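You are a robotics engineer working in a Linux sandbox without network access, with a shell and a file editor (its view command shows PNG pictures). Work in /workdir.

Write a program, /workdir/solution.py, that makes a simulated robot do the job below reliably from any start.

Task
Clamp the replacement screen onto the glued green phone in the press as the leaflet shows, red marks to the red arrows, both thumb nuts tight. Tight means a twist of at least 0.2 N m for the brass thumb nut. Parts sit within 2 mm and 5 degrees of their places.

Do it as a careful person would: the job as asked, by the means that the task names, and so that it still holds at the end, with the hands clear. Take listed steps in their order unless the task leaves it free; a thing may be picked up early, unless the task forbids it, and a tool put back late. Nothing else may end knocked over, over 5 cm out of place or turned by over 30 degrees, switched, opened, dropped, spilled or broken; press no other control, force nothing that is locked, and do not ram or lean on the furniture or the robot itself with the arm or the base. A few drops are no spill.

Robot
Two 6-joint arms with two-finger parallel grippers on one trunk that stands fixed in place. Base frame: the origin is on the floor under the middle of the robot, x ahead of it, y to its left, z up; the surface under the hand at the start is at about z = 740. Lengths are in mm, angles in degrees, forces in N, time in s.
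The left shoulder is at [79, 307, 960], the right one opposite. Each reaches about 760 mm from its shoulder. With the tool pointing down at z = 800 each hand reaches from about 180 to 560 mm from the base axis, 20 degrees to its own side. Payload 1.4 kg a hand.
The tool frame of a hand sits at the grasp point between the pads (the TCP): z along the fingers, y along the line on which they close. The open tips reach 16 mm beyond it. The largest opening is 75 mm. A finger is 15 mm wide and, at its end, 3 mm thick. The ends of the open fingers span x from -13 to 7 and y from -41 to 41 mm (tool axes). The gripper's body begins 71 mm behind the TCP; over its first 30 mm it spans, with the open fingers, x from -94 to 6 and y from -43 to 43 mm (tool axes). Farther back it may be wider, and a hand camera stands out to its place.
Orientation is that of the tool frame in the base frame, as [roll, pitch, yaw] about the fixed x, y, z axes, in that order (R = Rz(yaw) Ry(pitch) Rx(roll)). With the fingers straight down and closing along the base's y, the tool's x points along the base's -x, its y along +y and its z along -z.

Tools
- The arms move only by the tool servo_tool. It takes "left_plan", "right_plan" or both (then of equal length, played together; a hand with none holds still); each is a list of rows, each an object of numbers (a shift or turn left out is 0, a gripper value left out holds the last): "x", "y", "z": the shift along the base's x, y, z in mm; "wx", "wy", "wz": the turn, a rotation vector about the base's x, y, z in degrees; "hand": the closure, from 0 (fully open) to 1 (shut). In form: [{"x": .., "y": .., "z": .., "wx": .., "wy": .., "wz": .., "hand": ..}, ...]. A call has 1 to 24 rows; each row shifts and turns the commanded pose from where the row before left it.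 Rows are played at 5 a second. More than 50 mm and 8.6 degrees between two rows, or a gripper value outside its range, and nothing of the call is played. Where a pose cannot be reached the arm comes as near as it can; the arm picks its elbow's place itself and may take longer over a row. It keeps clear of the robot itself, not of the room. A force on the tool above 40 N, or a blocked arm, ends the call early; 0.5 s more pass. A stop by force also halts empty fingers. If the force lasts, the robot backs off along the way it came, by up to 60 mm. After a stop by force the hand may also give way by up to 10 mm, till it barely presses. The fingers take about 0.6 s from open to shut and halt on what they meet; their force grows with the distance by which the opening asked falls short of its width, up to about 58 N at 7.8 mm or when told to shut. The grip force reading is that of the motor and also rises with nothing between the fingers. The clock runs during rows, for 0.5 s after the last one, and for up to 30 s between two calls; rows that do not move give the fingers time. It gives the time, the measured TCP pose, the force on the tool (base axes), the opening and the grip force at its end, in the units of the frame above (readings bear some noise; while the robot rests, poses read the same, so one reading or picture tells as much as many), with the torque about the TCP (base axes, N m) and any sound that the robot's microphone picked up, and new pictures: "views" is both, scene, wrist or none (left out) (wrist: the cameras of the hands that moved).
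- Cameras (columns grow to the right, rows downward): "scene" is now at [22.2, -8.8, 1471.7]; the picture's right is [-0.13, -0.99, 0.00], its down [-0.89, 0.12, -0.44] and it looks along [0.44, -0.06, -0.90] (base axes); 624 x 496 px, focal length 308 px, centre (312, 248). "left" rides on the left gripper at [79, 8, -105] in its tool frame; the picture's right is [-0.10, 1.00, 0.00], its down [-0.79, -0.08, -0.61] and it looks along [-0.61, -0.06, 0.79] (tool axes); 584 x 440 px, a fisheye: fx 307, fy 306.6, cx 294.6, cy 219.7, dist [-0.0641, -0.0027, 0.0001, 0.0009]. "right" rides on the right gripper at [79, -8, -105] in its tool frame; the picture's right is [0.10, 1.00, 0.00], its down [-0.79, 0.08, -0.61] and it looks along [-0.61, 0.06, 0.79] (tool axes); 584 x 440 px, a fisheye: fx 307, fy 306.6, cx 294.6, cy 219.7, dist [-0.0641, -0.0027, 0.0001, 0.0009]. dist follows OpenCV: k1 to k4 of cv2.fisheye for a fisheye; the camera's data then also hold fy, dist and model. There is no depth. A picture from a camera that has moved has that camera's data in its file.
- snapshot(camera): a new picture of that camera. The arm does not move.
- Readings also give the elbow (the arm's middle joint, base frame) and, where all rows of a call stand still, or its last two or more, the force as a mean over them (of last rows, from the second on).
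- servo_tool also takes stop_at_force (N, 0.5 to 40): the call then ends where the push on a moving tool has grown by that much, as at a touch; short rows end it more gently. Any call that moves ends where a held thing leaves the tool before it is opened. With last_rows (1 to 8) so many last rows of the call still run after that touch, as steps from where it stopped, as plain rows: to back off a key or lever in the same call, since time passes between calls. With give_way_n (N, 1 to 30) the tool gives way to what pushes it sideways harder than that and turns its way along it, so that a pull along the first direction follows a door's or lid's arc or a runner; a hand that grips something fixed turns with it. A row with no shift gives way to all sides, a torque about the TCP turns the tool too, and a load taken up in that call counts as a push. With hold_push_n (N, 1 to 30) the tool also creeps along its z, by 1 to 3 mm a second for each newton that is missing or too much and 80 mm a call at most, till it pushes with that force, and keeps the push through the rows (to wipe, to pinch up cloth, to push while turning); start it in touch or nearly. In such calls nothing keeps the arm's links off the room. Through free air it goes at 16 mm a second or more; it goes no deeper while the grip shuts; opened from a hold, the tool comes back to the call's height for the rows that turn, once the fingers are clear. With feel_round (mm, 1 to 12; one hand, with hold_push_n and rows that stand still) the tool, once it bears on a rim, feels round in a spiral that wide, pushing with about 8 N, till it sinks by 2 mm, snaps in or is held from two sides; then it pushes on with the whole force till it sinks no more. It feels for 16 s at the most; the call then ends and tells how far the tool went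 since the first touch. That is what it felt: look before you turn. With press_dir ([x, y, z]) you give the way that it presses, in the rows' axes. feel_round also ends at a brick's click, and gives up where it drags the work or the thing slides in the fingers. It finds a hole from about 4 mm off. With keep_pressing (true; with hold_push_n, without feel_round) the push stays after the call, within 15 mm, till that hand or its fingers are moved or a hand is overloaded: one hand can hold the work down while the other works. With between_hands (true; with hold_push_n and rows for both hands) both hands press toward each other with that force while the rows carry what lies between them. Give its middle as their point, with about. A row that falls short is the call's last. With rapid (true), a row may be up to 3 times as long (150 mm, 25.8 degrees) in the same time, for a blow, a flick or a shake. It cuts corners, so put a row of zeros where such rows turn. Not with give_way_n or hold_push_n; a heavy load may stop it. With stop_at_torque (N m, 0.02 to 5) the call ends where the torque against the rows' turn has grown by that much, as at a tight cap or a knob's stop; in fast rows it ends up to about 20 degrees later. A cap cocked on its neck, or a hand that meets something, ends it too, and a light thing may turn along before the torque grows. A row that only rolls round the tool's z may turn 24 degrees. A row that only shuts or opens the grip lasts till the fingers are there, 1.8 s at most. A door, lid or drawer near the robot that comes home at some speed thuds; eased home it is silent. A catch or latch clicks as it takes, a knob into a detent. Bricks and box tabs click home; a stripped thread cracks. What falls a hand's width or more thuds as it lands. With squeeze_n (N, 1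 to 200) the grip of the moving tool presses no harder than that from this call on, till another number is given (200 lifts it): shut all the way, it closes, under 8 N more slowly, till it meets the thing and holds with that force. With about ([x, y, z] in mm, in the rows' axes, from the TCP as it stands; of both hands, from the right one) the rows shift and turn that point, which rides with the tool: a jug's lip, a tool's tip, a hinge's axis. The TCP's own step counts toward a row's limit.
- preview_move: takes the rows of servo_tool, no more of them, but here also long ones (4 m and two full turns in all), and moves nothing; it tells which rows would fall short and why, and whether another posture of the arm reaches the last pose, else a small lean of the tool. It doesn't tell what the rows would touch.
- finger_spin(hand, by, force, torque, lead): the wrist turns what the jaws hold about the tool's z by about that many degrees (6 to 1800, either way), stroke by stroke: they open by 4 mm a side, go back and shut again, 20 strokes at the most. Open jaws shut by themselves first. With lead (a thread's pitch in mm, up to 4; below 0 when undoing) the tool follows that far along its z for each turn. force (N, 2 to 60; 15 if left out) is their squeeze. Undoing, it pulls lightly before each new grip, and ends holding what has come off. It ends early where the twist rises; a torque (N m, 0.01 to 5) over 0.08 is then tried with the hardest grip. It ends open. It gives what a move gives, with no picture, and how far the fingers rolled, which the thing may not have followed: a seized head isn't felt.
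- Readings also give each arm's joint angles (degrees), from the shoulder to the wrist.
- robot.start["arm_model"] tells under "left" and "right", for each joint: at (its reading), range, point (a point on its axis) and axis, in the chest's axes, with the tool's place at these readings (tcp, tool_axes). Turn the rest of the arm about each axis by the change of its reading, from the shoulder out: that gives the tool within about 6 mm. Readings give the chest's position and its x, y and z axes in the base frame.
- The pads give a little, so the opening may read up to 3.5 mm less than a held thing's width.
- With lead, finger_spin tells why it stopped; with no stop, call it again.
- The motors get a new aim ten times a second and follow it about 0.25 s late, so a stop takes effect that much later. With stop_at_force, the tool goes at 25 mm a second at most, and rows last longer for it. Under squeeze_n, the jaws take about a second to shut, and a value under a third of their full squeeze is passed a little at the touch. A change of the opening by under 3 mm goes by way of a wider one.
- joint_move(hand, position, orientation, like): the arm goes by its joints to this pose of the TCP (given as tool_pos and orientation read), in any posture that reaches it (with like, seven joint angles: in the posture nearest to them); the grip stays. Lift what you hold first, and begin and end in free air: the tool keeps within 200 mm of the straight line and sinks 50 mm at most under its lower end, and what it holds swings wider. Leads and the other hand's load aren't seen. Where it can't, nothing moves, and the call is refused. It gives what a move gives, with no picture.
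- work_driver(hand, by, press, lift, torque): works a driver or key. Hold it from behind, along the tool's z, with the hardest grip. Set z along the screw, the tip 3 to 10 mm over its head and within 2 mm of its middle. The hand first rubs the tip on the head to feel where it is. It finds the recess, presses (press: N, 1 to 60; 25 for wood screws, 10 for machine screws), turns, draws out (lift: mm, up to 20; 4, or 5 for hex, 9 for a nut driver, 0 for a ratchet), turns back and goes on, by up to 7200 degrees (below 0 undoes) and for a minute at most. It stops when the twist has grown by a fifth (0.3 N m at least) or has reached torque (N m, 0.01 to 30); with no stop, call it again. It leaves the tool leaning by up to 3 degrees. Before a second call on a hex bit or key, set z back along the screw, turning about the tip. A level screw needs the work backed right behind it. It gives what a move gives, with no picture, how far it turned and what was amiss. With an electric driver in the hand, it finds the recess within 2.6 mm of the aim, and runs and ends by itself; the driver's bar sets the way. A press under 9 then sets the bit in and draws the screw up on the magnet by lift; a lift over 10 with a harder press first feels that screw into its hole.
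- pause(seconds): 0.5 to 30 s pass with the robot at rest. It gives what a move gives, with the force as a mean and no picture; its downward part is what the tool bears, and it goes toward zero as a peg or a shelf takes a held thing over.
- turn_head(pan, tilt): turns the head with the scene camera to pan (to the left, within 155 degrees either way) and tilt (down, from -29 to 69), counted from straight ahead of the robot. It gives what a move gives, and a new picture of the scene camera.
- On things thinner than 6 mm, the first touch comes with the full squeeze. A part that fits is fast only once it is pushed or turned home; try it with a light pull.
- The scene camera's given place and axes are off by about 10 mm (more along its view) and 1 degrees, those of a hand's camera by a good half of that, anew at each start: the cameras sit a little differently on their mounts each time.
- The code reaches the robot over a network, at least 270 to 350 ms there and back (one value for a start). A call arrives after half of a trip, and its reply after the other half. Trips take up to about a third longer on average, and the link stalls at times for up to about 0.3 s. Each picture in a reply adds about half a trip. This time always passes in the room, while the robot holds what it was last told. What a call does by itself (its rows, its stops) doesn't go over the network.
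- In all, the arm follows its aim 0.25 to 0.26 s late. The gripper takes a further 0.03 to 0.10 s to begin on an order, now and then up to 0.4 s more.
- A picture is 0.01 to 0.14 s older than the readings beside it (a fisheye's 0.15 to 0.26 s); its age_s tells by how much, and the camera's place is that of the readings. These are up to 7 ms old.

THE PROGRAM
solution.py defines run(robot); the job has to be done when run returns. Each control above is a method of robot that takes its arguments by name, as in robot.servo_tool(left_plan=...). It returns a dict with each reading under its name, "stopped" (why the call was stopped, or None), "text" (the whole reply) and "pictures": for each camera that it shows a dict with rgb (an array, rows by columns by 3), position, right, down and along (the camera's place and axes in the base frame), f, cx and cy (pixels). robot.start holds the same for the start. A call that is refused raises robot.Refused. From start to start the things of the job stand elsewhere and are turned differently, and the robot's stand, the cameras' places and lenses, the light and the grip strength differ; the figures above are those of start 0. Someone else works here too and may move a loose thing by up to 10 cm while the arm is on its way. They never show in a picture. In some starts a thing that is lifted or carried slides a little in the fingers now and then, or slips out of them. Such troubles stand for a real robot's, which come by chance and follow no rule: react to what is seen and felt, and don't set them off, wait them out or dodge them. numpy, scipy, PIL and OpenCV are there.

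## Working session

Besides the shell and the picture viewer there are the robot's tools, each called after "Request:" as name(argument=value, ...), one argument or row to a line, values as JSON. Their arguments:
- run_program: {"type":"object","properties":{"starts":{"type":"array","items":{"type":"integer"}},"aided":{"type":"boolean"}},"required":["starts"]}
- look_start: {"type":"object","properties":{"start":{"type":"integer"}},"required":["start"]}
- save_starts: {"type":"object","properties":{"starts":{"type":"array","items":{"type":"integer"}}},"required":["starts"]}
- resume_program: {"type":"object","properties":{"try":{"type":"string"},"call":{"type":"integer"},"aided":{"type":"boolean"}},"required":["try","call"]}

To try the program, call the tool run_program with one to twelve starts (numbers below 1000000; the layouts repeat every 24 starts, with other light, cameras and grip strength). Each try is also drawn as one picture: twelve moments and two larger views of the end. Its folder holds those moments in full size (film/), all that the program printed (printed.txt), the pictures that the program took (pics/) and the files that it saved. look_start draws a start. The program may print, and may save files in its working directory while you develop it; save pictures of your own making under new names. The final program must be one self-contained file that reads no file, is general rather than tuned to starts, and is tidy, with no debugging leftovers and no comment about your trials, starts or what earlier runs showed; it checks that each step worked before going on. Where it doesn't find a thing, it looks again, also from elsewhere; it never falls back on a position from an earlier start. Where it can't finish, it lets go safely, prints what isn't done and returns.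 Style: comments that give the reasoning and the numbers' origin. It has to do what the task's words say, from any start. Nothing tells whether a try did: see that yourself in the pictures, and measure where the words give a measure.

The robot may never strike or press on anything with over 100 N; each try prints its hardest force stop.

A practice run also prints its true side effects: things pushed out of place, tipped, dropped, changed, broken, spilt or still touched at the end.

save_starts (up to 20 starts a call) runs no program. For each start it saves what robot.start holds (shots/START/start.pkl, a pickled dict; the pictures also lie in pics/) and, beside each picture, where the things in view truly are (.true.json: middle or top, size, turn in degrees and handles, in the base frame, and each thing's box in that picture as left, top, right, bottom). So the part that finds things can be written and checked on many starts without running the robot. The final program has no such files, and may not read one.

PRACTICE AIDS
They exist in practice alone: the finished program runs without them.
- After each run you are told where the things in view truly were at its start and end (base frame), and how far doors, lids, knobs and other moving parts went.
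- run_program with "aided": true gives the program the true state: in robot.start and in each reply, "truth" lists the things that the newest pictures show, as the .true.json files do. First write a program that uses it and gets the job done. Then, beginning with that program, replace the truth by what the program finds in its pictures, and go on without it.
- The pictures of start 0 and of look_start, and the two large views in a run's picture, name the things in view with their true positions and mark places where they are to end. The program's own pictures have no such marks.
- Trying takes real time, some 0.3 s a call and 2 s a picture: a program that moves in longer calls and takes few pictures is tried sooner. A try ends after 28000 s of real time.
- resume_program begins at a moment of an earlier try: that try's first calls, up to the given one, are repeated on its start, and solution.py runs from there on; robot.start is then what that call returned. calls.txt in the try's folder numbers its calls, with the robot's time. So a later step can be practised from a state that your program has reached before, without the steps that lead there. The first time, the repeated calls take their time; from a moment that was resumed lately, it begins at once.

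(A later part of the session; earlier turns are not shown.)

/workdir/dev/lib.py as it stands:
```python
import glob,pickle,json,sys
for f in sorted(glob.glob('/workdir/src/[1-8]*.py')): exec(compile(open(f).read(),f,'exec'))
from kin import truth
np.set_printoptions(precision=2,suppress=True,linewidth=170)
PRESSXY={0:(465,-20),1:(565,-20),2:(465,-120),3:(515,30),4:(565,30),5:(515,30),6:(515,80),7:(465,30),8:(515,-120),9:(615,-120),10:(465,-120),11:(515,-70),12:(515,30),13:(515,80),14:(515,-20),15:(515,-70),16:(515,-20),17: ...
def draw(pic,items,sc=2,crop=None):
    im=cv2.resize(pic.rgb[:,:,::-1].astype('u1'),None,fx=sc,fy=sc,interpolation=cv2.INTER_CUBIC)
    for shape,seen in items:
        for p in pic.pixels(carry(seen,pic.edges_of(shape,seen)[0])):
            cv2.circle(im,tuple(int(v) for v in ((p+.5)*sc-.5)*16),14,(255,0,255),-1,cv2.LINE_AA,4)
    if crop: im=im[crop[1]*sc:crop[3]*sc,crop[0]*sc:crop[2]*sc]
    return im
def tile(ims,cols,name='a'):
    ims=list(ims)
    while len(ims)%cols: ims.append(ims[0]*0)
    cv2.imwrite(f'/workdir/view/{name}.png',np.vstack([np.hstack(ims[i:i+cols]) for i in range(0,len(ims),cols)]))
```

```bash
cd /workdir && cat dev/tb.sh dev/dbg.py dev/ov.py && grep -n "TROUBLE\|RESULT" runs/047_start49/log.txt runs/047_start50/log.txt | cut -c1-260
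```

```text
#!/bin/bash
# tb.sh RUN pattern before [nth] [after]: log lines before the nth match
f=$(ls -d /workdir/runs/$1)/log.txt
n=$(grep -n -- "$2" $f | sed -n "${4:-1}p" | cut -d: -f1)
a=$((n-$3)); [ $a -lt 1 ] && a=1
sed -n "${a},$((n+${5:-0}))p" $f | grep -v "^Looking" | sed 's/ off \[.*//; s/score [0-9.]* //; s/ at \[[^]]*\]//; s/  */ /g; s/array//g; s/\[ /[/g' | { if [ -n "$T" ]; then cat; else grep -v TRUTH; fi; } | cut -c1-${W:-200}
# ---- development hooks
import pickle
np.set_printoptions(precision=2,suppress=True,linewidth=170)
_ORDER=[];_LOG=[];_N=[0]
def _note(self,arm,picture,shape,guess,fit,score):
    print(f'  see#{picture.n} {arm.name[0]} {shape.name} score {score:.2f} share {fit.share:.2f} hits {fit.hits:.0f} at',to_step(arm.camera@fit.seen),'vs guess',to_step(inv(guess)@arm.camera@fit.seen),'off',arm.offsets)
    _LOG.append(dict(n=picture.n,arm=arm.name,shape=shape.name,seen=fit.seen,info=fit.information,joints=arm.joints,mount=arm.mount,opening=arm.opening,guess=guess,camera=arm.camera,share=fit.share))
    pickle.dump(_LOG,open('log.pkl','wb'))
Job.note=_note
_pic=Body.picture
def _picture(self,camera):
    p=_pic(self,camera);p.n=_N[0];return p
Body.picture=_picture
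class Spy:
    def __init__(s,r):
        s._r=r;s.last={};s.start=r.start;s.Refused=r.Refused
        if not {'left','right'}<=set(r.start.get('pictures') or {}):
            s.start=s.pause(seconds=.5);s.start['pictures']={c:s.snapshot(camera=c)['pictures'][c] for c in ('left','right')}
    def __getattr__(s,k):
        f=getattr(s._r,k)
        def g(**kw):
            _N[0]+=1;r=f(**kw);s.last={**getattr(s,'last',{}),**r}
            if r.get('pictures'): _ORDER.extend([_N[0]]*len(r['pictures']));pickle.dump(_ORDER,open('order.pkl','wb'))
            extra=[l for l in r.get('text','').split('\n') if l and not l.startswith(('left_','right_','clock','chest','head pan')) and 'joints allow' not in l]
            if k!='snapshot' and (extra or r.get('stopped')): print(f'  !call {_N[0]} {k}',r.get('stopped'),extra)
            return r
        return g
_settle=Body.settle
def _st(self,arm,tool,*a,**k):
    n=_N[0];ok=_settle(self,arm,tool,*a,**k)
    print(f'  settle in {_N[0]-n} calls, to call {_N[0]}',np.r_[arm.tips[:3,3]-carry(tool,FINGERTIP),to_step(arm.tool@inv(tool))[3:]])
    return ok
Body.settle=_st
_nudge=Body.nudge
def _nd(self,arm,error):
    if error.__qualname__.startswith('Body'): print('    nudge',error(arm.joints),arm.joints,arm.aim-arm.joints,round(arm.droop,2))
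    return _nudge(self,arm,error)
Body.nudge=_nd
def tr(j,tag=''):
    T=j.robot.last.get('truth') or []
    if T: print('  TRUTH',tag,'; '.join('%s %s %d t%d'%(t['name'].split()[-1] if 'board' not in t['name'] else t['name'][:5],','.join('%d'%v for v in t['centre']),t['yaw'],t['tilt']) for t in T if 'leaflet' not in t['name']))
def save(j,name):
    pickle.dump(dict(arms=[(a.belief,a.doubt,a.mount,a.anchor) for a in j.arms],places={k.name:v for k,v in j.places.items()},stack={k.name:v for k,v in j.stack.items()},homes={k.name:v for k,v in j.homes.items()},fumbled=j.fumbled,nuts=j.nuts,on_stud={a.name:v for a,v in j.on_stud.items()},friction={a.name:v for a,v in j.friction.items()},clamped=j.clamped,loads=[(a.load and a.load.name,a.held,a.taken_at) for a in j.arms]),open(name+'.pkl','wb'))
def restore(j,S):
    SH={v.name:v for v in globals().values() if isinstance(v,Shape)}
    for a,s in zip(j.arms,S['arms']): a.belief,a.doubt,a.mount,a.anchor=s
    j.retake_aims();j.tuned=True;j.fumbled=S.get('fumbled',1);S.setdefault('homes',{'press':S.get('home')})
    for k in ('places','stack','homes'): setattr(j,k,{SH[n]:v for n,v in S[k].items()})
    j.friction.update({getattr(j,n):v for n,v in S.get('friction',{}).items()});j.clamped=S.get('clamped',False)
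    for a,s in zip(j.arms,S.get('loads',[])): a.load,a.held,a.taken_at=SH.get(s[0]),s[1],s[2]
    j.nuts=S['nuts'];j.on_stud={getattr(j,n):S['on_stud'][n] for n in S['on_stud']}
def _wrap(name):
    f=getattr(Job,name)
    def g(self,*a,**k):
        print('==',name,[getattr(x,'name',None) or (x[:3,3].round().tolist() if hasattr(x,'shape') and x.shape==(4,4) else x) for x in a],'call',_N[0],'t',getattr(self.robot,'last',{}).get('clock'))
        if name in ('lay','put_nut_on','clamp','tidy_up','free_hands') and self.tuned: save(self,'s%d'%_N[0])
        try: return f(self,*a,**k)
        finally: tr(self,name)
    setattr(Job,name,g)
for _k in ('orient','survey','slide_press','slide_board','shelve_nut','pick_nut','pick_part','place_part','inspect','put_nut_on','spin_nut','tighten_nut','tidy_up','set_down','put_back','lay','clamp','free_hands','tip_nut_over','hub_is_up','turn_nut_over'): _wrap(_k)
def logged(body):
    def run(robot):
        import sys,traceback
        out=sys.stdout;sys.stdout=open('log.txt','w',buffering=1);msg='ok'
        try: body(Spy(robot))
        except Exception as e: traceback.print_exc(file=sys.stdout);msg='FAIL '+repr(e)[:200]
        sys.stdout=out;print(msg)
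    return run
# usage: ov.py run scale cols crop|- overlay(0/1) n n n
import sys,os
sys.path.insert(0,'/workdir/dev')
from lib import *
def load_run(run):
    d=glob.glob(f'/workdir/runs/{run}')[0];L=pickle.load(open(d+'/log.pkl','rb'))
    return d,L
def load_pic(d,L,n):
    if os.path.exists(f'{d}/p{n}.pkl'): return Picture(pickle.load(open(f'{d}/p{n}.pkl','rb')))
    if os.path.exists(f'{d}/order.pkl'):
        order=pickle.load(open(f'{d}/order.pkl','rb'));files=[f for f in sorted(glob.glob(d+'/pics/*.png'),key=lambda f:int(os.path.basename(f).split('_')[0])) if '/000_' not in f]
        f=files[order.index(n)-len(order)]
    else:
        ns=sorted({e['n'] for e in L});files=[f for f in sorted(glob.glob(d+'/pics/*.png')) if '/000_' not in f and 'scene' not in f][2:]
        f=files[ns.index(n)]
    j=json.load(open(f[:-3]+'json'));j['rgb']=cv2.imread(f)[:,:,::-1]
    return Picture(j)
SH={v.name:v for v in list(globals().values()) if isinstance(v,Shape)}
if __name__=='__main__':
    d,L=load_run(sys.argv[1]);sc=int(sys.argv[2]);crop=None if sys.argv[4]=='-' else list(map(int,sys.argv[4].split(',')))
    ims=[]
    for n in map(int,sys.argv[6:]):
        p=load_pic(d,L,n)
        im=np.ascontiguousarray(draw(p,[(SH[e['shape']],e['seen']) for e in L if e['n']==n and sys.argv[5]=='1' and e['shape'] in SH],sc,crop));cv2.putText(im,str(n),(3,16),0,.6,(0,255,0),2);ims.append(im)
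    H=max(i.shape[0] for i in ims);W=max(i.shape[1] for i in ims)
    tile([cv2.copyMakeBorder(i,0,H-i.shape[0],0,W-i.shape[1],0) for i in ims],int(sys.argv[3]))
runs/047_start49/log.txt:73:RESULT phone [ 0.14 -0.21  0.63  0.01 -0.2  -0.07]
runs/047_start49/log.txt:111:RESULT screen [ 3.65  1.03 -0.02  0.01 -0.03  1.27]
runs/047_start49/log.txt:114:TROUBLE call 89 the screen has not settled in its place | work lay
runs/047_start49/log.txt:136:TROUBLE call 101 the fingers shut to 59 mm, not on the screen | work lay put_back pick_part grasp
runs/047_start49/log.txt:157:TROUBLE call 111 a move ended early (out of reach) | work lay put_back pick_part look play
runs/047_start49/log.txt:173:RESULT screen [ 3.71  0.75 -0.03  0.01 -0.05  1.35]
runs/047_start49/log.txt:186:TROUBLE call 129 the fingers shut to 58 mm, not on the screen | work lay put_back pick_part grasp
runs/047_start49/log.txt:208:TROUBLE call 142 the fingers shut to 59 mm, not on the screen | work lay put_back pick_part grasp
runs/047_start49/log.txt:229:TROUBLE call 152 a move ended early (out of reach) | work lay put_back pick_part look play
runs/047_start49/log.txt:250:TROUBLE call 161 the screen is not where it was expected | work lay put_back pick_part see_part see
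runs/047_start49/log.txt:273:TROUBLE call 174 the fingers shut to 58 mm, not on the screen | work lay put_back pick_part grasp
runs/047_start49/log.txt:294:TROUBLE call 184 a move ended early (out of reach) | work lay put_back pick_part look play
runs/047_start49/log.txt:318:TROUBLE call 199 the fingers shut to 58 mm, not on the screen | work lay put_back pick_part grasp
runs/047_start49/log.txt:352:RESULT phone [-0.01  0.3   0.6   0.05 -0.24 -0.01]
runs/047_start49/log.txt:418:RESULT screen [-0.44  0.28 -0.03  0.02 -0.04  0.65]
runs/047_start49/log.txt:460:RESULT pad [-0.5  -0.21  0.46 -0.09  0.15 -0.08]
runs/047_start49/log.txt:467:RESULT pad [-0.56 -0.24  0.38  0.01  0.14 -0.1 ]
runs/047_start49/log.txt:549:RESULT plate [ 0.32 -0.71  0.88  1.19  0.19 -0.05]
runs/047_start50/log.txt:54:TROUBLE call 50 a move ended early (stopped in row 11 (left hand): the held thing left the tool; the commanded pose is now the measured one) | work lay place_part misfit look play
runs/047_start50/log.txt:86:RESULT phone [-0.33 -0.24  0.6  -0.03 -0.19 -0.14]
runs/047_start50/log.txt:109:TROUBLE call 90 a move ended early (stopped in row 4 (left hand): the held thing left the tool; the commanded pose is now the measured one) | work lay place_part misfit look play
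runs/047_start50/log.txt:135:TROUBLE call 107 the fingers shut to 59 mm, not on the screen | work lay put_back pick_part grasp
runs/047_start50/log.txt:160:TROUBLE call 123 the fingers shut to 58 mm, not on the screen | work lay put_back pick_part grasp
runs/047_start50/log.txt:183:TROUBLE call 137 the fingers shut to 59 mm, not on the screen | work lay put_back pick_part grasp
runs/047_start50/log.txt:205:TROUBLE call 150 the fingers shut to 58 mm, not on the screen | work lay put_back pick_part grasp
runs/047_start50/log.txt:227:TROUBLE call 163 the fingers shut to 59 mm, not on the screen | work lay put_back pick_part grasp
runs/047_start50/log.txt:255:TROUBLE call 183 a move ended early (stopped in row 4 (left hand): the held thing left the tool; the commanded pose is now the measured one) | work lay put_back pick_part grasp shut play
runs/047_start50/log.txt:281:TROUBLE call 200 the fingers shut to 59 mm, not on the screen | work lay put_back pick_part grasp
```

```bash
cd /workdir && T=1 W=240 dev/tb.sh 047_start49 "RESULT screen" 36 1 28
```

```text
 TRUTH lay phone 457,-18,758 -90 t0; screen 576,322,754 -70 t0; pad 572,-336,756 -100 t0; plate 659,-350,757 -100 t0; nut 399,-197,747 -81 t0; nut 382,-411,747 89 t0; base 457,-18,765 -90 t0; grey 529,304,746 -70 t0; black 576,-336,747 -100
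== lay ['screen'] call 62 t 120.9
== pick_part ['left', 'screen', <function Job.lay.<locals>.grip at 0x7f5768f03c40>] call 63 t 123.1
 see#65 l screen share 0.82 hits 137 vs guess [-10.02 11.3 -0.95 -0.06 0.81 -0.36]
 see#67 l screen share 0.89 hits 142 vs guess [0.01 -0.42 -2.01 -0. 0.36 0.02]
 nudge [-0.88 -1.02 -0.23 0.12 0.2 -0.05] [0.17 68.17 45.91 61.86 7.21 70.4 ] [0.11 0.74 0.1 -0.55 -0.15 -0.15] -0.4
 nudge [-0.6 0.12 -3.31 0.34 0.16 0.06] [0.29 68.51 45.9 61.44 6.81 70.31] [-0.01 0.4 0.1 -0.52 -0.52 -0.06] -0.14
 nudge [-0.34 -0.47 -1.6 0.17 0.17 0.05] [0.26 68.63 45.28 61.97 7.11 70.3 ] [0.02 0.28 -0.33 0.31 0.21 -0.05] -0.23
 nudge [0.16 0.02 -0.65 0.34 0.1 0.05] [0.27 68.73 44.91 62.11 6.82 70.31] [0.01 0.18 -0.27 0.38 -0.3 -0.06] -0.35
 settle in 4 calls, to call 71 [0.31 0.05 -0.59 0.61 0.17 0.1 ]
 TRUTH pick_part phone 457,-18,758 -90 t0; screen 577,322,754 -69 t0; pad 572,-336,756 -100 t0; plate 659,-350,757 -100 t0; nut 399,-197,747 -81 t0; nut 382,-411,747 89 t0; grey 529,304,746 -70 t0; base 457,-18,765 -90 t0; black 576,-336,74
== place_part ['left', 'screen'] call 72 t 140.1
 see#75 l screen share 0.97 hits 129 vs guess [1.23 0.05 1.24 0.46 0.4 -0.08]
 see#75 l press share 1.00 hits 130 vs guess [3.27 1.29 3.44 -0.16 -0.38 -0.19]
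 see#75 l press share 1.00 hits 130 vs guess [-0.45 -0.14 0.79 -0.39 -0.11 -0. ]
 see#77 l screen's mark share 1.00 hits 56 vs guess [-0.01 0.21 0. -0. -0.01 0.22]
 see#77 l press share 0.95 hits 106 vs guess [-2.88 -0.33 -1.87 -0.18 -0.25 0.19]
 see#79 l screen's mark share 1.00 hits 56 vs guess [-0.01 0.19 -0. 0. -0.01 0.2 ]
 see#79 l press share 0.98 hits 135 vs guess [0.63 0.22 0.01 -0.13 -0.21 0.02]
misfit [-1.5 -0.8 4.82 -0.06 0.47 -0.16] [-3.06 -1.56 -2.1 -0.12 0.32 -0.33] [-1.4 0.2 0.3] [0.3 0.55 0.28 -0.41 0.72 0.36]
 see#81 l screen's mark share 1.00 hits 56 vs guess [-0.01 0.19 0. -0. -0.01 0.2 ]
 see#81 l press share 0.97 hits 133 vs guess [0.15 0.49 1.08 -0.03 -0.23 -0.07]
misfit [-1.53 -0.81 4.96 -0.12 0.3 -0.12] [-4.19 -1.44 -1.54 -0.13 0.14 -0.23] [-1.2 0.5 -1.7] [0.21 -1.39 0.18 -0.36 0.72 0.26]
 see#83 l screen's mark share 1.00 hits 56 vs guess [-0.01 0.19 0. -0. -0.01 0.19]
 see#83 l press share 0.97 hits 114 vs guess [-0.42 -0.44 0.29 -0.05 -0.15 0.04]
misfit [2.43 2.94 10.84 0.66 -0.67 0.09] [4.3 5.72 2.06 0.48 -0.79 0.17] [-1.4 1.3 -0.8] [0.24 -0.93 -0.26 0.03 0.84 -0.24]
 see#85 l screen's mark share 1.00 hits 56 vs guess [-0. 0.17 -0. 0. -0.02 0.19]
 see#85 l press share 0.97 hits 133 vs guess [0.02 0.55 0.67 0.13 -0.17 0.12]
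misfit [-0.9 -1.31 5.39 -0.34 -0.05 0.11] [-2.45 -2.43 -1.42 -0.19 -0.17 0.2 ] [2.8 -3. -1.1] [0.2 -1.09 0.18 0.05 0.76 -0.13]
 see#87 l screen's mark share 1.00 hits 56 vs guess [-0.01 0.19 0. -0. -0. 0.2 ]
 see#87 l press share 0.98 hits 129 vs guess [-0.69 -0.15 0.21 0.1 -0.07 -0.02]
misfit [0.35 -0.49 7.96 -0.23 -0.33 0.11] [0.38 -0.92 0.11 -0.11 -0.39 0.21] [-1.5 1. -0.9] [0.2 -0.95 -0.33 -0.14 0.66 -0.14]
 TRUTH place_part phone 457,-18,758 -90 t0; screen 456,-19,769 -90 t0; pad 572,-336,756 -100 t0; plate 659,-350,757 -100 t0; nut 399,-197,747 -81 t0; nut 382,-411,747 89 t0; base 457,-18,765 -90 t0; grey 529,304,746 -70 t0; black 576,-336,7
== inspect ['left', 'screen'] call 87 t 165.2
 see#89 l press share 0.92 hits 179 vs guess [0.11 0.07 0.31 0.02 0.08 -0.27]
 see#89 l screen's mark share 1.00 hits 56 vs guess [3.65 1.03 -0.02 0.01 -0.03 1.27]
RESULT screen [3.65 1.03 -0.02 0.01 -0.03 1.27]
 TRUTH inspect phone 457,-18,758 -90 t0; screen 458,-22,761 -89 t1; pad 572,-336,756 -100 t0; plate 659,-350,757 -100 t0; nut 399,-197,747 -81 t0; nut 382,-411,747 89 t0; base 457,-18,765 -90 t0; grey 529,304,746 -70 t0; black 576,-336,747 
 TRUTH lay phone 457,-18,758 -90 t0; screen 458,-22,761 -89 t1; pad 572,-336,756 -100 t0; plate 659,-350,757 -100 t0; nut 399,-197,747 -81 t0; nut 382,-411,747 89 t0; base 457,-18,765 -90 t0; grey 529,304,746 -70 t0; black 576,-336,747 -100
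TROUBLE call 89 the screen has not settled in its place | work lay
== free_hands [] call 89 t 169.0
 TRUTH free_hands phone 457,-18,758 -90 t0; screen 458,-22,761 -89 t1; pad 572,-336,756 -100 t0; plate 659,-350,757 -100 t0; nut 399,-197,747 -81 t0; nut 382,-411,747 89 t0; grey 529,304,746 -70 t0; black 576,-336,747 -100 t0
== orient [] call 90 t 174.2
== survey [] call 90 t 174.2
 TRUTH survey phone 457,-18,758 -90 t0; screen 458,-22,761 -89 t1; pad 572,-336,756 -100 t0; plate 659,-350,757 -100 t0; nut 399,-197,747 -81 t0; nut 382,-411,747 89 t0; grey 529,304,746 -70 t0; black 576,-336,747 -100 t0
 see#93 l press share 0.83 hits 170 vs guess [-2.95 -1.66 -5.31 0.41 0.33 -1.38]
 see#93 l press share 0.82 hits 168 vs guess [0.51 0.35 -0.75 0.46 -0.05 0. ]
 see#94 r press share 0.86 hits 175 vs guess [-0.3 -2.06 0.36 -0.3 -0.29 0.7 ]
 see#94 r press share 0.86 hits 174 vs guess [0.07 -0.06 0.14 0.05 -0.05 0.01]
 TRUTH orient phone 457,-18,758 -90 t0; screen 458,-22,761 -89 t1; pad 572,-336,756 -100 t0; plate 659,-350,757 -100 t0; nut 399,-197,747 -81 t0; nut 382,-411,747 89 t0; base 457,-18,765 -90 t0; grey 529,304,746 -70 t0; black 576,-336,747 -
== lay ['screen'] call 94 t 191.1
== put_back ['left', 'screen'] call 95 t 199.0
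== pick_part ['left', 'screen', <function Job.put_back.<locals>.grip at 0x7f5754752480>] call 95 t 199.0
 see#97 l screen share 0.85 hits 126 vs guess [25.55 37.74 11.99 -0.84 -0.92 11.46]
 see#99 l screen share 0.82 hits 131 vs guess [0.61 -0.16 -0.47 -0.92 -0.99 0.39]
 nudge [-0.79 0.13 0.73 0.09 0.14 -0.02] [-41.89 67.1 45.34 60.66 5.9 48.6 ] [-0.22 0.94 0.33 -0.68 -0.51 -0.52] 0.04
 settle in 1 calls, to call 100 [-1.59 0.27 0.66 0.16 0.25 -0.05]
 TRUTH pick_part phone 457,-18,758 -90 t0; screen 457,-22,761 -89 t1; pad 572,-336,756 -100 t0; plate 659,-350,757 -100 t0; nut 399,-197,747 -81 t0; nut 382,-411,747 89 t0; base 457,-18,765 -90 t0; grey 529,304,746 -70 t0; black 576,-336,74
 TRUTH put_back phone 457,-18,758 -90 t0; screen 457,-22,761 -89 t1; pad 572,-336,756 -100 t0; plate 659,-350,757 -100 t0; nut 399,-197,747 -81 t0; nut 382,-411,747 89 t0; base 457,-18,765 -90 t0; grey 529,304,746 -70 t0; black 576,-336,747
 TRUTH lay phone 457,-18,758 -90 t0; screen 457,-22,761 -89 t1; pad 572,-336,756 -100 t0; plate 659,-350,757 -100 t0; nut 399,-197,747 -81 t0; nut 382,-411,747 89 t0; base 457,-18,765 -90 t0; grey 529,304,746 -70 t0; black 576,-336,747 -100
TROUBLE call 101 the fingers shut to 59 mm, not on the screen | work lay put_back pick_part grasp
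== free_hands [] call 101 t 213.4
 TRUTH free_hands phone 457,-18,758 -90 t0; screen 457,-22,761 -89 t1; pad 572,-336,756 -100 t0; plate 659,-350,757 -100 t0; nut 399,-197,747 -81 t0; nut 382,-411,747 89 t0; grey 529,304,746 -70 t0; black 576,-336,747 -100 t0
```

```bash
cd /workdir && T=1 W=240 dev/tb.sh 047_start50 "TROUBLE call 90" 16 1 28; echo ......;  T=1 W=240 dev/tb.sh 047_start50 "TROUBLE call 183" 16 1 28
```

```text
 nudge [-0.85 0.06 -1.07 0.1 0.17 -0.08] [-17.5 60.43 61.03 51.32 8.7 60.2 ] [-0.18 0.78 0.33 -0.72 -0.3 -0.45] 0.15
 nudge [0.71 -0.28 -1.13 0.05 -0.16 -0.03] [-17.5 60.57 60.79 50.81 8.6 60.1 ] [-0.18 0.65 -0.25 -0.21 -0.2 -0.35] 0.11
 nudge [-0.84 -0. -2.08 0.17 0.25 -0.05] [-17.54 60.73 60.67 51.53 8.61 60.09] [-0.14 0.48 -0.38 0.2 -0.22 -0.34] 0.01
 nudge [-0.37 -0.09 0.35 0.16 0.21 -0.04] [-17.53 60.71 60.18 51.97 8.61 60.1 ] [-0.15 0.5 -0.33 0.04 -0.5 -0.35] -0.12
 settle in 4 calls, to call 81 [-0.74 -0.18 0.31 0.29 0.37 -0.09]
 TRUTH pick_part phone 425,-75,758 -87 t0; screen 541,164,754 -79 t0; pad 399,-442,756 -101 t0; plate 485,-459,757 -101 t0; nut 303,-489,753 63 t0; nut 585,-456,747 -159 t0; grey 495,155,746 -79 t0; black 403,-443,747 -101 t0; base 425,-75,
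== place_part ['left', 'screen'] call 82 t 199.3
 see#85 l screen share 0.95 hits 127 vs guess [-0.81 0.06 0.76 0.08 0.15 0.25]
 see#85 l press share 0.94 hits 107 vs guess [0.37 1.88 2.84 0.18 -0.25 0.02]
 see#85 l press share 0.94 hits 107 vs guess [-0.53 -0.03 0.69 0.02 -0.03 0.01]
 see#87 l screen's mark share 0.71 hits 40 vs guess [2.6 -0.79 0.01 -0.02 0.07 -0.3 ]
 see#87 l screen share 0.67 hits 89 vs guess [0.6 0.01 0.55 -0.61 3.43 -0.53]
 see#87 l press share 0.97 hits 99 vs guess [-1.23 1.49 -0.65 -0.47 -0.14 0.22]
 !call 88 servo_tool stopped in row 4 (left hand): the held thing left the tool; the commanded pose is now the measured one ['stopped in row 4 (left hand): the held thing left the tool; the commanded pose is now the measured one']
 TRUTH place_part phone 425,-75,758 -87 t0; screen 425,-75,760 -87 t0; pad 399,-442,756 -101 t0; plate 485,-459,757 -101 t0; nut 303,-489,753 63 t0; nut 585,-456,747 -159 t0; base 425,-75,765 -87 t0; black 403,-443,747 -101 t0; grey 495,155
 TRUTH lay phone 425,-75,758 -87 t0; screen 425,-75,760 -87 t0; pad 399,-442,756 -101 t0; plate 485,-459,757 -101 t0; nut 303,-489,753 63 t0; nut 585,-456,747 -159 t0; base 425,-75,765 -87 t0; black 403,-443,747 -101 t0; grey 495,155,746 -7
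TROUBLE call 90 a move ended early (stopped in row 4 (left hand): the held thing left the tool; the commanded pose is now the measured one) | work lay place_part misfit look play
== free_hands [] call 90 t 215.5
 TRUTH free_hands phone 425,-75,758 -87 t0; screen 425,-75,760 -87 t0; pad 399,-442,756 -101 t0; plate 485,-459,757 -101 t0; nut 303,-489,753 63 t0; nut 585,-456,747 -159 t0; black 403,-443,747 -101 t0; grey 495,155,746 -79 t0
== orient [] call 92 t 223.1
== survey [] call 92 t 223.1
 TRUTH survey phone 425,-75,758 -87 t0; screen 425,-75,760 -87 t0; pad 399,-442,756 -101 t0; plate 485,-459,757 -101 t0; nut 303,-489,753 63 t0; nut 585,-456,747 -159 t0; black 403,-443,747 -101 t0; grey 495,155,746 -79 t0
 see#95 l press share 0.92 hits 170 vs guess [-2. -14.69 -2.27 0.25 0.31 -1.37]
 see#95 l press share 0.92 hits 171 vs guess [0.16 0.09 -0.23 0.18 0.17 0.03]
 see#96 r press share 0.86 hits 168 vs guess [-0.97 -15.54 -1.08 -0.12 -0.13 3.65]
 see#96 r press share 0.85 hits 167 vs guess [-0.1 0.06 -0.18 -0.04 -0.08 -0.02]
 TRUTH orient phone 425,-75,758 -87 t0; screen 425,-75,760 -87 t0; pad 399,-442,756 -101 t0; plate 485,-459,757 -101 t0; nut 303,-489,753 63 t0; nut 585,-456,747 -159 t0; base 425,-75,765 -87 t0; grey 495,155,746 -79 t0; black 403,-443,747 
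== lay ['screen'] call 96 t 241.8
== put_back ['left', 'screen'] call 97 t 249.1
== pick_part ['left', 'screen', <function Job.put_back.<locals>.grip at 0x7fe6f3366b60>] call 97 t 249.1
 see#99 l screen share 0.92 hits 146 vs guess [-3.25 -16.88 9.51 0.6 -0.16 -9.6 ]
 see#101 l screen share 0.84 hits 131 vs guess [0.27 0.03 -0.35 -0.4 -0.08 -0.04]
 nudge [0.72 -0.05 1.24 -0.04 -0.13 0.01] [-46.99 61.48 56.46 47.49 8.3 37.89] [0.14 0.74 0.55 -0.45 0.6 0.39] -0.02
 nudge [-0.03 0.4 -1.35 0. 0.05 -0.01] [-46.97 61.55 56.87 47.31 8.49 37.91] [0.12 0.68 0.38 -0.28 0.68 0.37] 0.02
 nudge [-0.3 0.2 -1.34 -0.08 0.25 0.14] [-46.92 61.68 56.59 47.53 8.81 37.6 ] [0.06 0.54 -0.25 0.25 0.37 -0.24] -0.01
 nudge [-0.4 0.44 1.04 -0.02 0.32 -0.05] [-46.89 61.61 56.21 48.21 8.9 38. ] [0.04 0.61 -0.15 -0.19 0.28 0.26] -0.1
 nudge [-0.4 0.39 0.93 -0.03 0.31 -0.05] [-46.9 61.61 56.25 48.15 8.9 37.99] [0.04 0.61 0.51 -0.8 0.28 0.26] -0.09
 settle in 5 calls, to call 106 [-0.8 0.78 0.84 -0.06 0.56 -0.11]
 TRUTH pick_part phone 425,-75,758 -87 t0; screen 425,-75,760 -87 t0; pad 399,-442,756 -101 t0; plate 485,-459,757 -101 t0; nut 303,-489,753 63 t0; nut 585,-456,747 -159 t0; base 425,-75,765 -87 t0; black 403,-443,747 -101 t0; grey 495,155,
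 TRUTH put_back phone 425,-75,758 -87 t0; screen 425,-75,760 -87 t0; pad 399,-442,756 -101 t0; plate 485,-459,757 -101 t0; nut 303,-489,753 63 t0; nut 585,-456,747 -159 t0; base 425,-75,765 -87 t0; black 403,-443,747 -101 t0; grey 495,155,7
 TRUTH lay phone 425,-75,758 -87 t0; screen 425,-75,760 -87 t0; pad 399,-442,756 -101 t0; plate 485,-459,757 -101 t0; nut 303,-489,753 63 t0; nut 585,-456,747 -159 t0; base 425,-75,765 -87 t0; black 403,-443,747 -101 t0; grey 495,155,746 -7
TROUBLE call 107 the fingers shut to 59 mm, not on the screen | work lay put_back pick_part grasp
== free_hands [] call 107 t 267.3
......
== lay ['screen'] call 169 t 486.1
== put_back ['left', 'screen'] call 170 t 493.6
== pick_part ['left', 'screen', <function Job.put_back.<locals>.grip at 0x7fe707a03c40>] call 170 t 493.6
 see#172 l screen share 0.73 hits 114 vs guess [21.88 -20.03 9.91 -1.79 0.01 -2.59]
 see#174 l screen share 0.88 hits 136 vs guess [1.13 0.32 -0.4 -0.66 -0.13 0.53]
 nudge [0.58 -0.78 1.81 -0.23 -0.14 -0.09] [-47.1 61.57 56.36 47.08 8.3 37.8 ] [-0.16 1.08 0.31 -0.19 -0.53 -0.53] 0.21
 nudge [-0.22 0.14 -3.36 0.01 0.05 0.01] [-47.11 61.92 56.7 46.89 8.2 37.6 ] [-0.15 0.72 0.32 -0. -0.43 -0.32] 0.31
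 nudge [-0.81 0.47 -2.66 0.2 0.22 -0.02] [-47.17 62.09 56.19 47.68 8.19 37.6 ] [-0.09 0.55 -0.45 0.25 -0.42 -0.33] 0.13
 nudge [0.26 -0.33 1.52 0.03 0.06 -0.04] [-47.11 62.05 55.43 48.09 8.2 37.69] [-0.15 0.6 -0.23 0.13 -0.59 -0.42] -0.03
 nudge [-0.42 0.13 -3.35 0.16 0.18 -0.01] [-47.15 62.35 55.83 47.7 8.19 37.6 ] [-0.11 0.29 0.21 -0.12 -0.57 -0.33] -0.08
 nudge [-0.27 0.64 -0.56 0.3 0.19 -0.17] [-47.11 62.27 55.38 48.48 8.1 38. ] [-0.15 0.37 -0.5 0.18 -0.48 0.12] -0.28
 settle in 6 calls, to call 180 [-0.54 1.28 -0.5 0.54 0.34 -0.34]
 !call 181 servo_tool stopped in row 4 (left hand): the held thing left the tool; the commanded pose is now the measured one ['stopped in row 4 (left hand): the held thing left the tool; the commanded pose is now the measured one']
 TRUTH pick_part phone 425,-75,758 -87 t0; screen 425,-75,760 -87 t0; pad 399,-442,756 -101 t0; plate 485,-459,757 -101 t0; nut 303,-489,753 63 t0; nut 585,-456,747 -159 t0; base 425,-75,765 -87 t0; black 403,-443,747 -101 t0; grey 495,155,
 TRUTH put_back phone 425,-75,758 -87 t0; screen 425,-75,760 -87 t0; pad 399,-442,756 -101 t0; plate 485,-459,757 -101 t0; nut 303,-489,753 63 t0; nut 585,-456,747 -159 t0; base 425,-75,765 -87 t0; black 403,-443,747 -101 t0; grey 495,155,7
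 TRUTH lay phone 425,-75,758 -87 t0; screen 425,-75,760 -87 t0; pad 399,-442,756 -101 t0; plate 485,-459,757 -101 t0; nut 303,-489,753 63 t0; nut 585,-456,747 -159 t0; base 425,-75,765 -87 t0; black 403,-443,747 -101 t0; grey 495,155,746 -7
TROUBLE call 183 a move ended early (stopped in row 4 (left hand): the held thing left the tool; the commanded pose is now the measured one) | work lay put_back pick_part grasp shut play
== free_hands [] call 183 t 516.1
 TRUTH free_hands phone 425,-75,758 -87 t0; screen 425,-75,760 -87 t0; pad 399,-442,756 -101 t0; plate 485,-459,757 -101 t0; nut 303,-489,753 63 t0; nut 585,-456,747 -159 t0; black 403,-443,747 -101 t0; grey 495,155,746 -79 t0
== orient [] call 185 t 523.7
== survey [] call 185 t 523.7
 TRUTH survey phone 425,-75,758 -87 t0; screen 425,-75,760 -87 t0; pad 399,-442,756 -101 t0; plate 485,-459,757 -101 t0; nut 303,-489,753 63 t0; nut 585,-456,747 -159 t0; black 403,-443,747 -101 t0; grey 495,155,746 -79 t0
 see#188 l press share 0.91 hits 170 vs guess [-0.56 -12.63 0.8 -0.01 0.07 -0.94]
 see#188 l press share 0.91 hits 172 vs guess [-0.29 -0.14 0.41 -0.1 0.1 0. ]
 see#189 r press share 0.96 hits 172 vs guess [0.08 -12.1 0.43 0.06 -0.12 2.03]
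 see#189 r press share 0.96 hits 172 vs guess [0.14 -0.08 0.24 -0.07 -0.1 -0. ]
 TRUTH orient phone 425,-75,758 -87 t0; screen 425,-75,760 -87 t0; pad 399,-442,756 -101 t0; plate 485,-459,757 -101 t0; nut 303,-489,753 63 t0; nut 585,-456,747 -159 t0; base 425,-75,765 -87 t0; grey 495,155,746 -79 t0; black 403,-443,747 
== lay ['screen'] call 189 t 542.7
== put_back ['left', 'screen'] call 190 t 550.1
== pick_part ['left', 'screen', <function Job.put_back.<locals>.grip at 0x7fe707a03c40>] call 190 t 550.1
 see#192 l screen share 0.88 hits 140 vs guess [-2.71 -16.84 10.37 0.28 -0.1 -9.17]
 see#194 l screen share 0.81 hits 127 vs guess [-0.23 -0.21 0.41 -0.69 0.05 0.03]
 nudge [-0.09 -0.5 4.58 -0.1 -0.22 -0.1 ] [-47.33 60.89 56.65 47.53 8.01 37.69] [-0.03 1.07 -0.08 -0.22 -0.22 0.62] -0.31
 nudge [-1.24 0.99 -5.28 0.11 -0.08 0.01] [-47.31 61.05 58.38 46.06 7.9 37.5 ] [-0.05 0.91 -0.47 0.15 -0.51 -0.29] 0.1
 nudge [-1.07 0.7 -3.52 0.16 -0.15 -0.1 ] [-47.38 61.09 57.92 46.48 7.79 37.7 ] [0.02 0.86 -1.1 0.56 -0.4 0.28] 0.16
 nudge [-0.88 0.74 -1.17 0.26 -0.07 0.06] [-47.36 61.27 57.05 47.34 7.69 37.4 ] [0. 0.68 -0.35 0.04 -0.46 -0.23] 0.16
 nudge [0.29 -0.42 -0.94 -0.01 -0.29 0.12] [-47.33 61.41 56.8 46.82 7.71 37.3 ] [-0.03 0.55 -0.3 -0.01 -0.48 -0.13] 0.05
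 settle in 5 calls, to call 199 [0.58 -0.84 -0.85 -0.01 -0.53 0.25]
 TRUTH pick_part phone 425,-75,758 -87 t0; screen 425,-75,760 -87 t0; pad 399,-442,756 -101 t0; plate 485,-459,757 -101 t0; nut 303,-489,753 63 t0; nut 585,-456,747 -159 t0; base 425,-75,765 -87 t0; black 403,-443,747 -101 t0; grey 495,155,
 TRUTH put_back phone 425,-75,758 -87 t0; screen 425,-75,760 -87 t0; pad 399,-442,756 -101 t0; plate 485,-459,757 -101 t0; nut 303,-489,753 63 t0; nut 585,-456,747 -159 t0; base 425,-75,765 -87 t0; black 403,-443,747 -101 t0; grey 495,155,7
 TRUTH lay phone 425,-75,758 -87 t0; screen 425,-75,760 -87 t0; pad 399,-442,756 -101 t0; plate 485,-459,757 -101 t0; nut 303,-489,753 63 t0; nut 585,-456,747 -159 t0; base 425,-75,765 -87 t0; black 403,-443,747 -101 t0; grey 495,155,746 -7
TROUBLE call 200 the fingers shut to 59 mm, not on the screen | work lay put_back pick_part grasp
== free_hands [] call 200 t 569.1
```

```bash
cd /workdir && cat dev/res.py; python dev/res.py '04[4-7]*' screen
```

```text
import glob,re,numpy as np,json,sys
np.set_printoptions(precision=2,suppress=True,linewidth=170)
R={}
for f in sorted(glob.glob(f'/workdir/runs/{sys.argv[1]}/log.txt')):
    L=open(f).read().split('\n');last=None
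    for i,l in enumerate(L):
        if l.startswith('misfit'): last=np.array(re.findall(r'\[([^]]*)\]',l)[0].split(),float)
        if l.startswith('RESULT'):
            n=l.split()[1];v=np.array(re.findall(r'\[([^]]*)\]',l)[0].split(),float)
            R.setdefault(n,[]).append(v)
            if n in sys.argv[2:]: print(f.split('start')[1][:-8],n,v,last[[0,1,2,5]],re.findall(r'(?:%s|base) [^;]*'%n,L[i+1]))
for n,v in R.items(): print(n,np.mean(v,0),np.std(v,0))
18 screen [-0.25  0.32 -0.03  0.01 -0.04  0.32] [ 0.08 -0.27  7.04 -0.26] ['screen 461,-9,760 -89 t0', 'base 461,-9,765 -89 t0']
19 screen [-0.33  0.69 -0.02  0.01 -0.03  0.18] [ 0.4  -0.46  8.27 -0.23] ['screen 461,-3,760 -93 t0', 'base 461,-3,765 -93 t0']
20 screen [-0.61  0.38 -0.02  0.01 -0.04  0.62] [ 0.35 -0.22  7.55 -0.36] ['screen 470,16,760 -90 t0', 'base 470,16,765 -90 t0']
21 screen [-0.44  0.88 -0.02  0.   -0.04  0.45] [-0.34 -0.54  6.85  0.13] ['screen 462,-22,760 -89 t0', 'base 461,-22,765 -89 t0']
22 screen [-0.2   0.34 -0.02  0.   -0.04  0.19] [-0.    0.05  9.22 -0.18] ['screen 445,-43,760 -89 t0', 'base 445,-43,765 -89 t0']
23 screen [-0.4   0.44 -0.03  0.   -0.05  0.24] [ 0.29  0.28  6.29 -0.22] ['screen 464,9,760 -91 t0', 'base 464,9,765 -91 t0']
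48 screen [-0.83  0.45 -0.01 -0.   -0.02  0.48] [ 0.72 -0.07  6.41 -0.08] ['screen 450,-4,760 -87 t0', 'base 449,-4,765 -87 t0']
52 screen [-0.92  0.71 -0.02  0.01 -0.03  0.39] [ 0.16 -0.25  7.98 -0.2 ] ['screen 468,13,760 -89 t0', 'base 468,13,765 -89 t0']
53 screen [-0.44  0.57 -0.04  0.   -0.07  0.33] [ 0.22 -0.32  7.57 -0.11] ['screen 468,9,760 -90 t0', 'base 468,9,765 -90 t0']
54 screen [-0.69  0.72 -0.03  0.01 -0.06  0.43] [ 0.02 -0.42  7.35  0.  ] ['screen 462,27,760 -92 t0', 'base 462,26,765 -92 t0']
54 screen [-0.83  0.42 -0.02  0.01 -0.04  0.45] [-0.46  0.15  5.47 -0.08] ['screen 462,27,760 -91 t0', 'base 462,26,765 -92 t0']
54 screen [-0.74  0.23 -0.03  0.01 -0.05  0.51] [-0.36 -0.28  2.75  0.12] ['screen 461,27,760 -91 t0', 'base 462,26,765 -92 t0']
55 screen [-0.18  0.77 -0.02  0.01 -0.03  0.52] [ 0.29 -0.46  7.18 -0.12] ['screen 436,37,760 -89 t0', 'base 436,37,765 -89 t0']
9 screen [-0.12  0.88 -0.02  0.   -0.04  0.27] [-0.1  -0.49  5.54  0.17] ['screen 438,-46,760 -89 t0', 'base 438,-45,765 -89 t0']
49 screen [ 3.65  1.03 -0.02  0.01 -0.03  1.27] [ 0.35 -0.49  7.96  0.11] ['screen 458,-22,761 -89 t1', 'base 457,-18,765 -90 t0']
49 screen [ 3.71  0.75 -0.03  0.01 -0.05  1.35] [ 0.35 -0.49  7.96  0.11] ['screen 457,-22,761 -89 t1', 'base 457,-18,765 -90 t0']
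49 screen [-0.44  0.28 -0.03  0.02 -0.04  0.65] [-0.38 -0.16  8.69  0.16] ['screen 457,-18,760 -90 t0', 'base 457,-18,765 -90 t0']
51 screen [-0.28  0.34 -0.03  0.02 -0.04  0.65] [-0.17 -0.29  6.02  0.21] ['screen 455,13,760 -88 t0', 'base 456,13,765 -88 t0']
54 screen [-0.32  0.21 -0.03  0.02 -0.05  0.5 ] [ 0.14  0.34  8.51 -0.21] ['screen 462,25,760 -92 t0', 'base 462,25,765 -92 t0']
56 screen [-0.12  0.17 -0.02  0.   -0.04  0.36] [ 0.71 -0.39  6.7   0.08] ['screen 429,-33,760 -86 t0', 'base 429,-33,765 -86 t0']
57 screen [-0.55  0.28 -0.04  0.   -0.06  0.39] [-0.55 -0.26  6.05  0.11] ['screen 443,-47,760 -89 t0', 'base 443,-47,765 -89 t0']
58 screen [-0.2   0.41 -0.02  0.01 -0.03  0.25] [-0.12  0.14  6.97  0.16] ['screen 405,-76,760 -90 t0', 'base 405,-76,765 -90 t0']
59 screen [-0.04  0.72 -0.02  0.01 -0.04  0.33] [-0.13  0.04  6.72 -0.04] ['screen 465,-18,760 -88 t0', 'base 465,-18,765 -88 t0']
60 screen [-0.16  0.82 -0.02  0.02 -0.04  0.35] [ 0.49 -0.24  5.66 -0.1 ] ['screen 464,1,760 -91 t0', 'base 464,2,765 -92 t0']
61 screen [-0.59 -0.02 -0.01 -0.01 -0.01  0.22] [-0.7  -0.49  6.35 -0.22] ['screen 445,8,760 -93 t0', 'base 446,8,765 -92 t0']
62 screen [-0.85  0.82 -0.02  0.01 -0.05  0.36] [ 0.28 -0.08  7.94 -0.08] ['screen 469,-12,760 -89 t0', 'base 469,-12,765 -89 t0']
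63 screen [-0.75  1.02 -0.01  0.01 -0.01  0.48] [ 0.15 -0.37  7.7   0.11] ['screen 456,-18,760 -86 t0', 'base 456,-18,765 -86 t0']
phone [ 0.03 -0.15  0.68  0.05 -0.27  0.15] [0.45 0.35 0.52 0.26 0.35 0.41]
screen [-0.15  0.54 -0.02  0.01 -0.04  0.46] [1.11 0.28 0.01 0.01 0.01 0.27]
pad [-1.01  0.06  0.6  -0.02  0.03 -0.02] [0.89 0.54 0.13 0.12 0.22 0.17]
plate [ 0.86 -0.45  0.85  0.19  0.2  -0.13] [0.42 0.33 0.33 0.54 0.21 0.14]
```

```bash
cd /workdir && T=1 W=130 dev/tb.sh 047_start49 "TROUBLE call 199" 12 1 36 | grep -v nudge; T=1 W=240 dev/tb.sh 047_start49 "TROUBLE call 111" 8 1 0
```

```text
== lay ['screen'] call 190 t 537.6
== put_back ['left', 'screen'] call 191 t 545.4
== pick_part ['left', 'screen', <function Job.put_back.<locals>.grip at 0x7f5768f03c40>] call 191 t 545.4
 see#193 l screen share 0.88 hits 139 vs guess [-2.18 32.83 11.83 -0.74 -0.77 1.78]
 see#195 l screen share 0.83 hits 129 vs guess [1.4 0.9 -0.63 -0.19 -0.98 -0.07]
 settle in 3 calls, to call 198 [0.31 -0.28 -0.65 0.12 -0.03 0.09]
 TRUTH pick_part phone 457,-18,758 -90 t0; screen 458,-22,761 -90 t1; pad 572,-336,756 -100 t0; plate 659,-350,757 -100 t0; nut 44
 TRUTH put_back phone 457,-18,758 -90 t0; screen 458,-22,761 -90 t1; pad 572,-336,756 -100 t0; plate 659,-350,757 -100 t0; nut 449
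 TRUTH lay phone 457,-18,758 -90 t0; screen 458,-22,761 -90 t1; pad 572,-336,756 -100 t0; plate 659,-350,757 -100 t0; nut 449,-150
TROUBLE call 199 the fingers shut to 58 mm, not on the screen | work lay put_back pick_part grasp
== free_hands [] call 199 t 561.5
 TRUTH free_hands phone 457,-18,758 -90 t0; screen 458,-22,761 -90 t1; pad 572,-336,756 -100 t0; plate 659,-350,757 -100 t0; nut 4
== orient [] call 201 t 568.6
== survey [] call 201 t 568.6
 TRUTH survey phone 457,-18,758 -90 t0; screen 458,-22,761 -90 t1; pad 572,-336,756 -100 t0; plate 659,-350,757 -100 t0; nut 449,-
 see#204 l press share 0.80 hits 161 vs guess [-2.12 2.19 1.06 -0.08 -0.07 -0.61]
 see#204 l press share 0.79 hits 160 vs guess [-0.22 -0.2 0.43 -0.08 -0.02 0. ]
 see#205 r press share 0.80 hits 164 vs guess [-3.16 3.81 -0.89 0.26 0.09 0.71]
 see#205 r press share 0.79 hits 162 vs guess [-0.31 0.2 -0.43 0.12 0.02 -0.03]
 TRUTH orient phone 457,-18,758 -90 t0; screen 458,-22,761 -90 t1; pad 572,-336,756 -100 t0; plate 659,-350,757 -100 t0; nut 449,-
== lay ['screen'] call 205 t 586.5
== put_back ['left', 'screen'] call 206 t 594.0
== pick_part ['left', 'screen', <function Job.put_back.<locals>.grip at 0x7f5768f03c40>] call 206 t 594.0
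 see#208 l screen share 0.87 hits 128 vs guess [0.54 37.04 12.05 0.6 -0.95 1.53]
 see#210 l screen share 0.85 hits 137 vs guess [-2.64 2.01 -1.27 -0.95 -0.77 0.27]
 settle in 6 calls, to call 216 [0.47 0.67 -0.26 -0.01 0.21 0.08]
 TRUTH pick_part phone 457,-18,758 -90 t0; screen 458,-22,762 -90 t1; pad 572,-336,756 -100 t0; plate 659,-350,757 -100 t0; nut 44
== set_down ['left', [567.0, 299.0, 767.0]] call 217 t 614.6
 settle in 3 calls, to call 220 [-0.43 -0.45 1.27 -0.01 -0.07 -0.05]
 TRUTH set_down phone 457,-18,758 -90 t0; screen 569,307,754 -70 t0; pad 572,-336,756 -100 t0; plate 659,-350,757 -100 t0; nut 449
 TRUTH put_back phone 457,-18,758 -90 t0; screen 569,307,754 -70 t0; pad 572,-336,756 -100 t0; plate 659,-350,757 -100 t0; nut 449
== inspect ['left', 'phone'] call 222 t 631.1
 see#224 l press share 0.98 hits 192 vs guess [0.05 0.05 1.86 -0.19 -0.15 -0.79]
 see#224 l phone share 0.99 hits 330 vs guess [-0.01 0.3 0.6 0.05 -0.24 -0.01]
RESULT phone [-0.01 0.3 0.6 0.05 -0.24 -0.01]
 TRUTH inspect phone 457,-18,758 -90 t0; screen 569,307,754 -70 t0; pad 572,-336,756 -100 t0; plate 659,-350,757 -100 t0; nut 449,
== pick_part ['left', 'screen', <function Job.lay.<locals>.grip at 0x7f575460bd80>] call 225 t 637.5
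== pick_part ['left', 'screen', <function Job.lay.<locals>.grip at 0x7f5754752480>] call 108 t 245.8
 TRUTH pick_part phone 457,-18,758 -90 t0; screen 457,-22,761 -89 t1; pad 572,-336,756 -100 t0; plate 659,-350,757 -100 t0; nut 399,-197,747 -81 t0; nut 382,-411,747 89 t0; base 457,-18,765 -90 t0; grey 529,304,746 -70 t0; black 576,-336,74
== put_back ['left', 'screen'] call 108 t 245.8
== pick_part ['left', 'screen', <function Job.put_back.<locals>.grip at 0x7f5768f03c40>] call 108 t 245.8
 !call 109 servo_tool None ["left hand out of reach, approached as far as the arm can: row 13 (row 13: the arm would meet the robot's body; short by 21.0 mm and 2.0 degrees)"]
 TRUTH pick_part phone 457,-18,758 -90 t0; screen 457,-22,761 -89 t1; pad 572,-336,756 -100 t0; plate 659,-350,757 -100 t0; nut 449,-150,747 -81 t0; nut 382,-411,747 89 t0; base 457,-18,765 -90 t0; black 576,-336,747 -100 t0
 TRUTH put_back phone 457,-18,758 -90 t0; screen 457,-22,761 -89 t1; pad 572,-336,756 -100 t0; plate 659,-350,757 -100 t0; nut 449,-150,747 -81 t0; nut 382,-411,747 89 t0; base 457,-18,765 -90 t0; black 576,-336,747 -100 t0
 TRUTH lay phone 457,-18,758 -90 t0; screen 457,-22,761 -89 t1; pad 572,-336,756 -100 t0; plate 659,-350,757 -100 t0; nut 449,-150,747 -81 t0; nut 382,-411,747 89 t0; base 457,-18,765 -90 t0; black 576,-336,747 -100 t0
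TROUBLE call 111 a move ended early (out of reach) | work lay put_back pick_part look play
```

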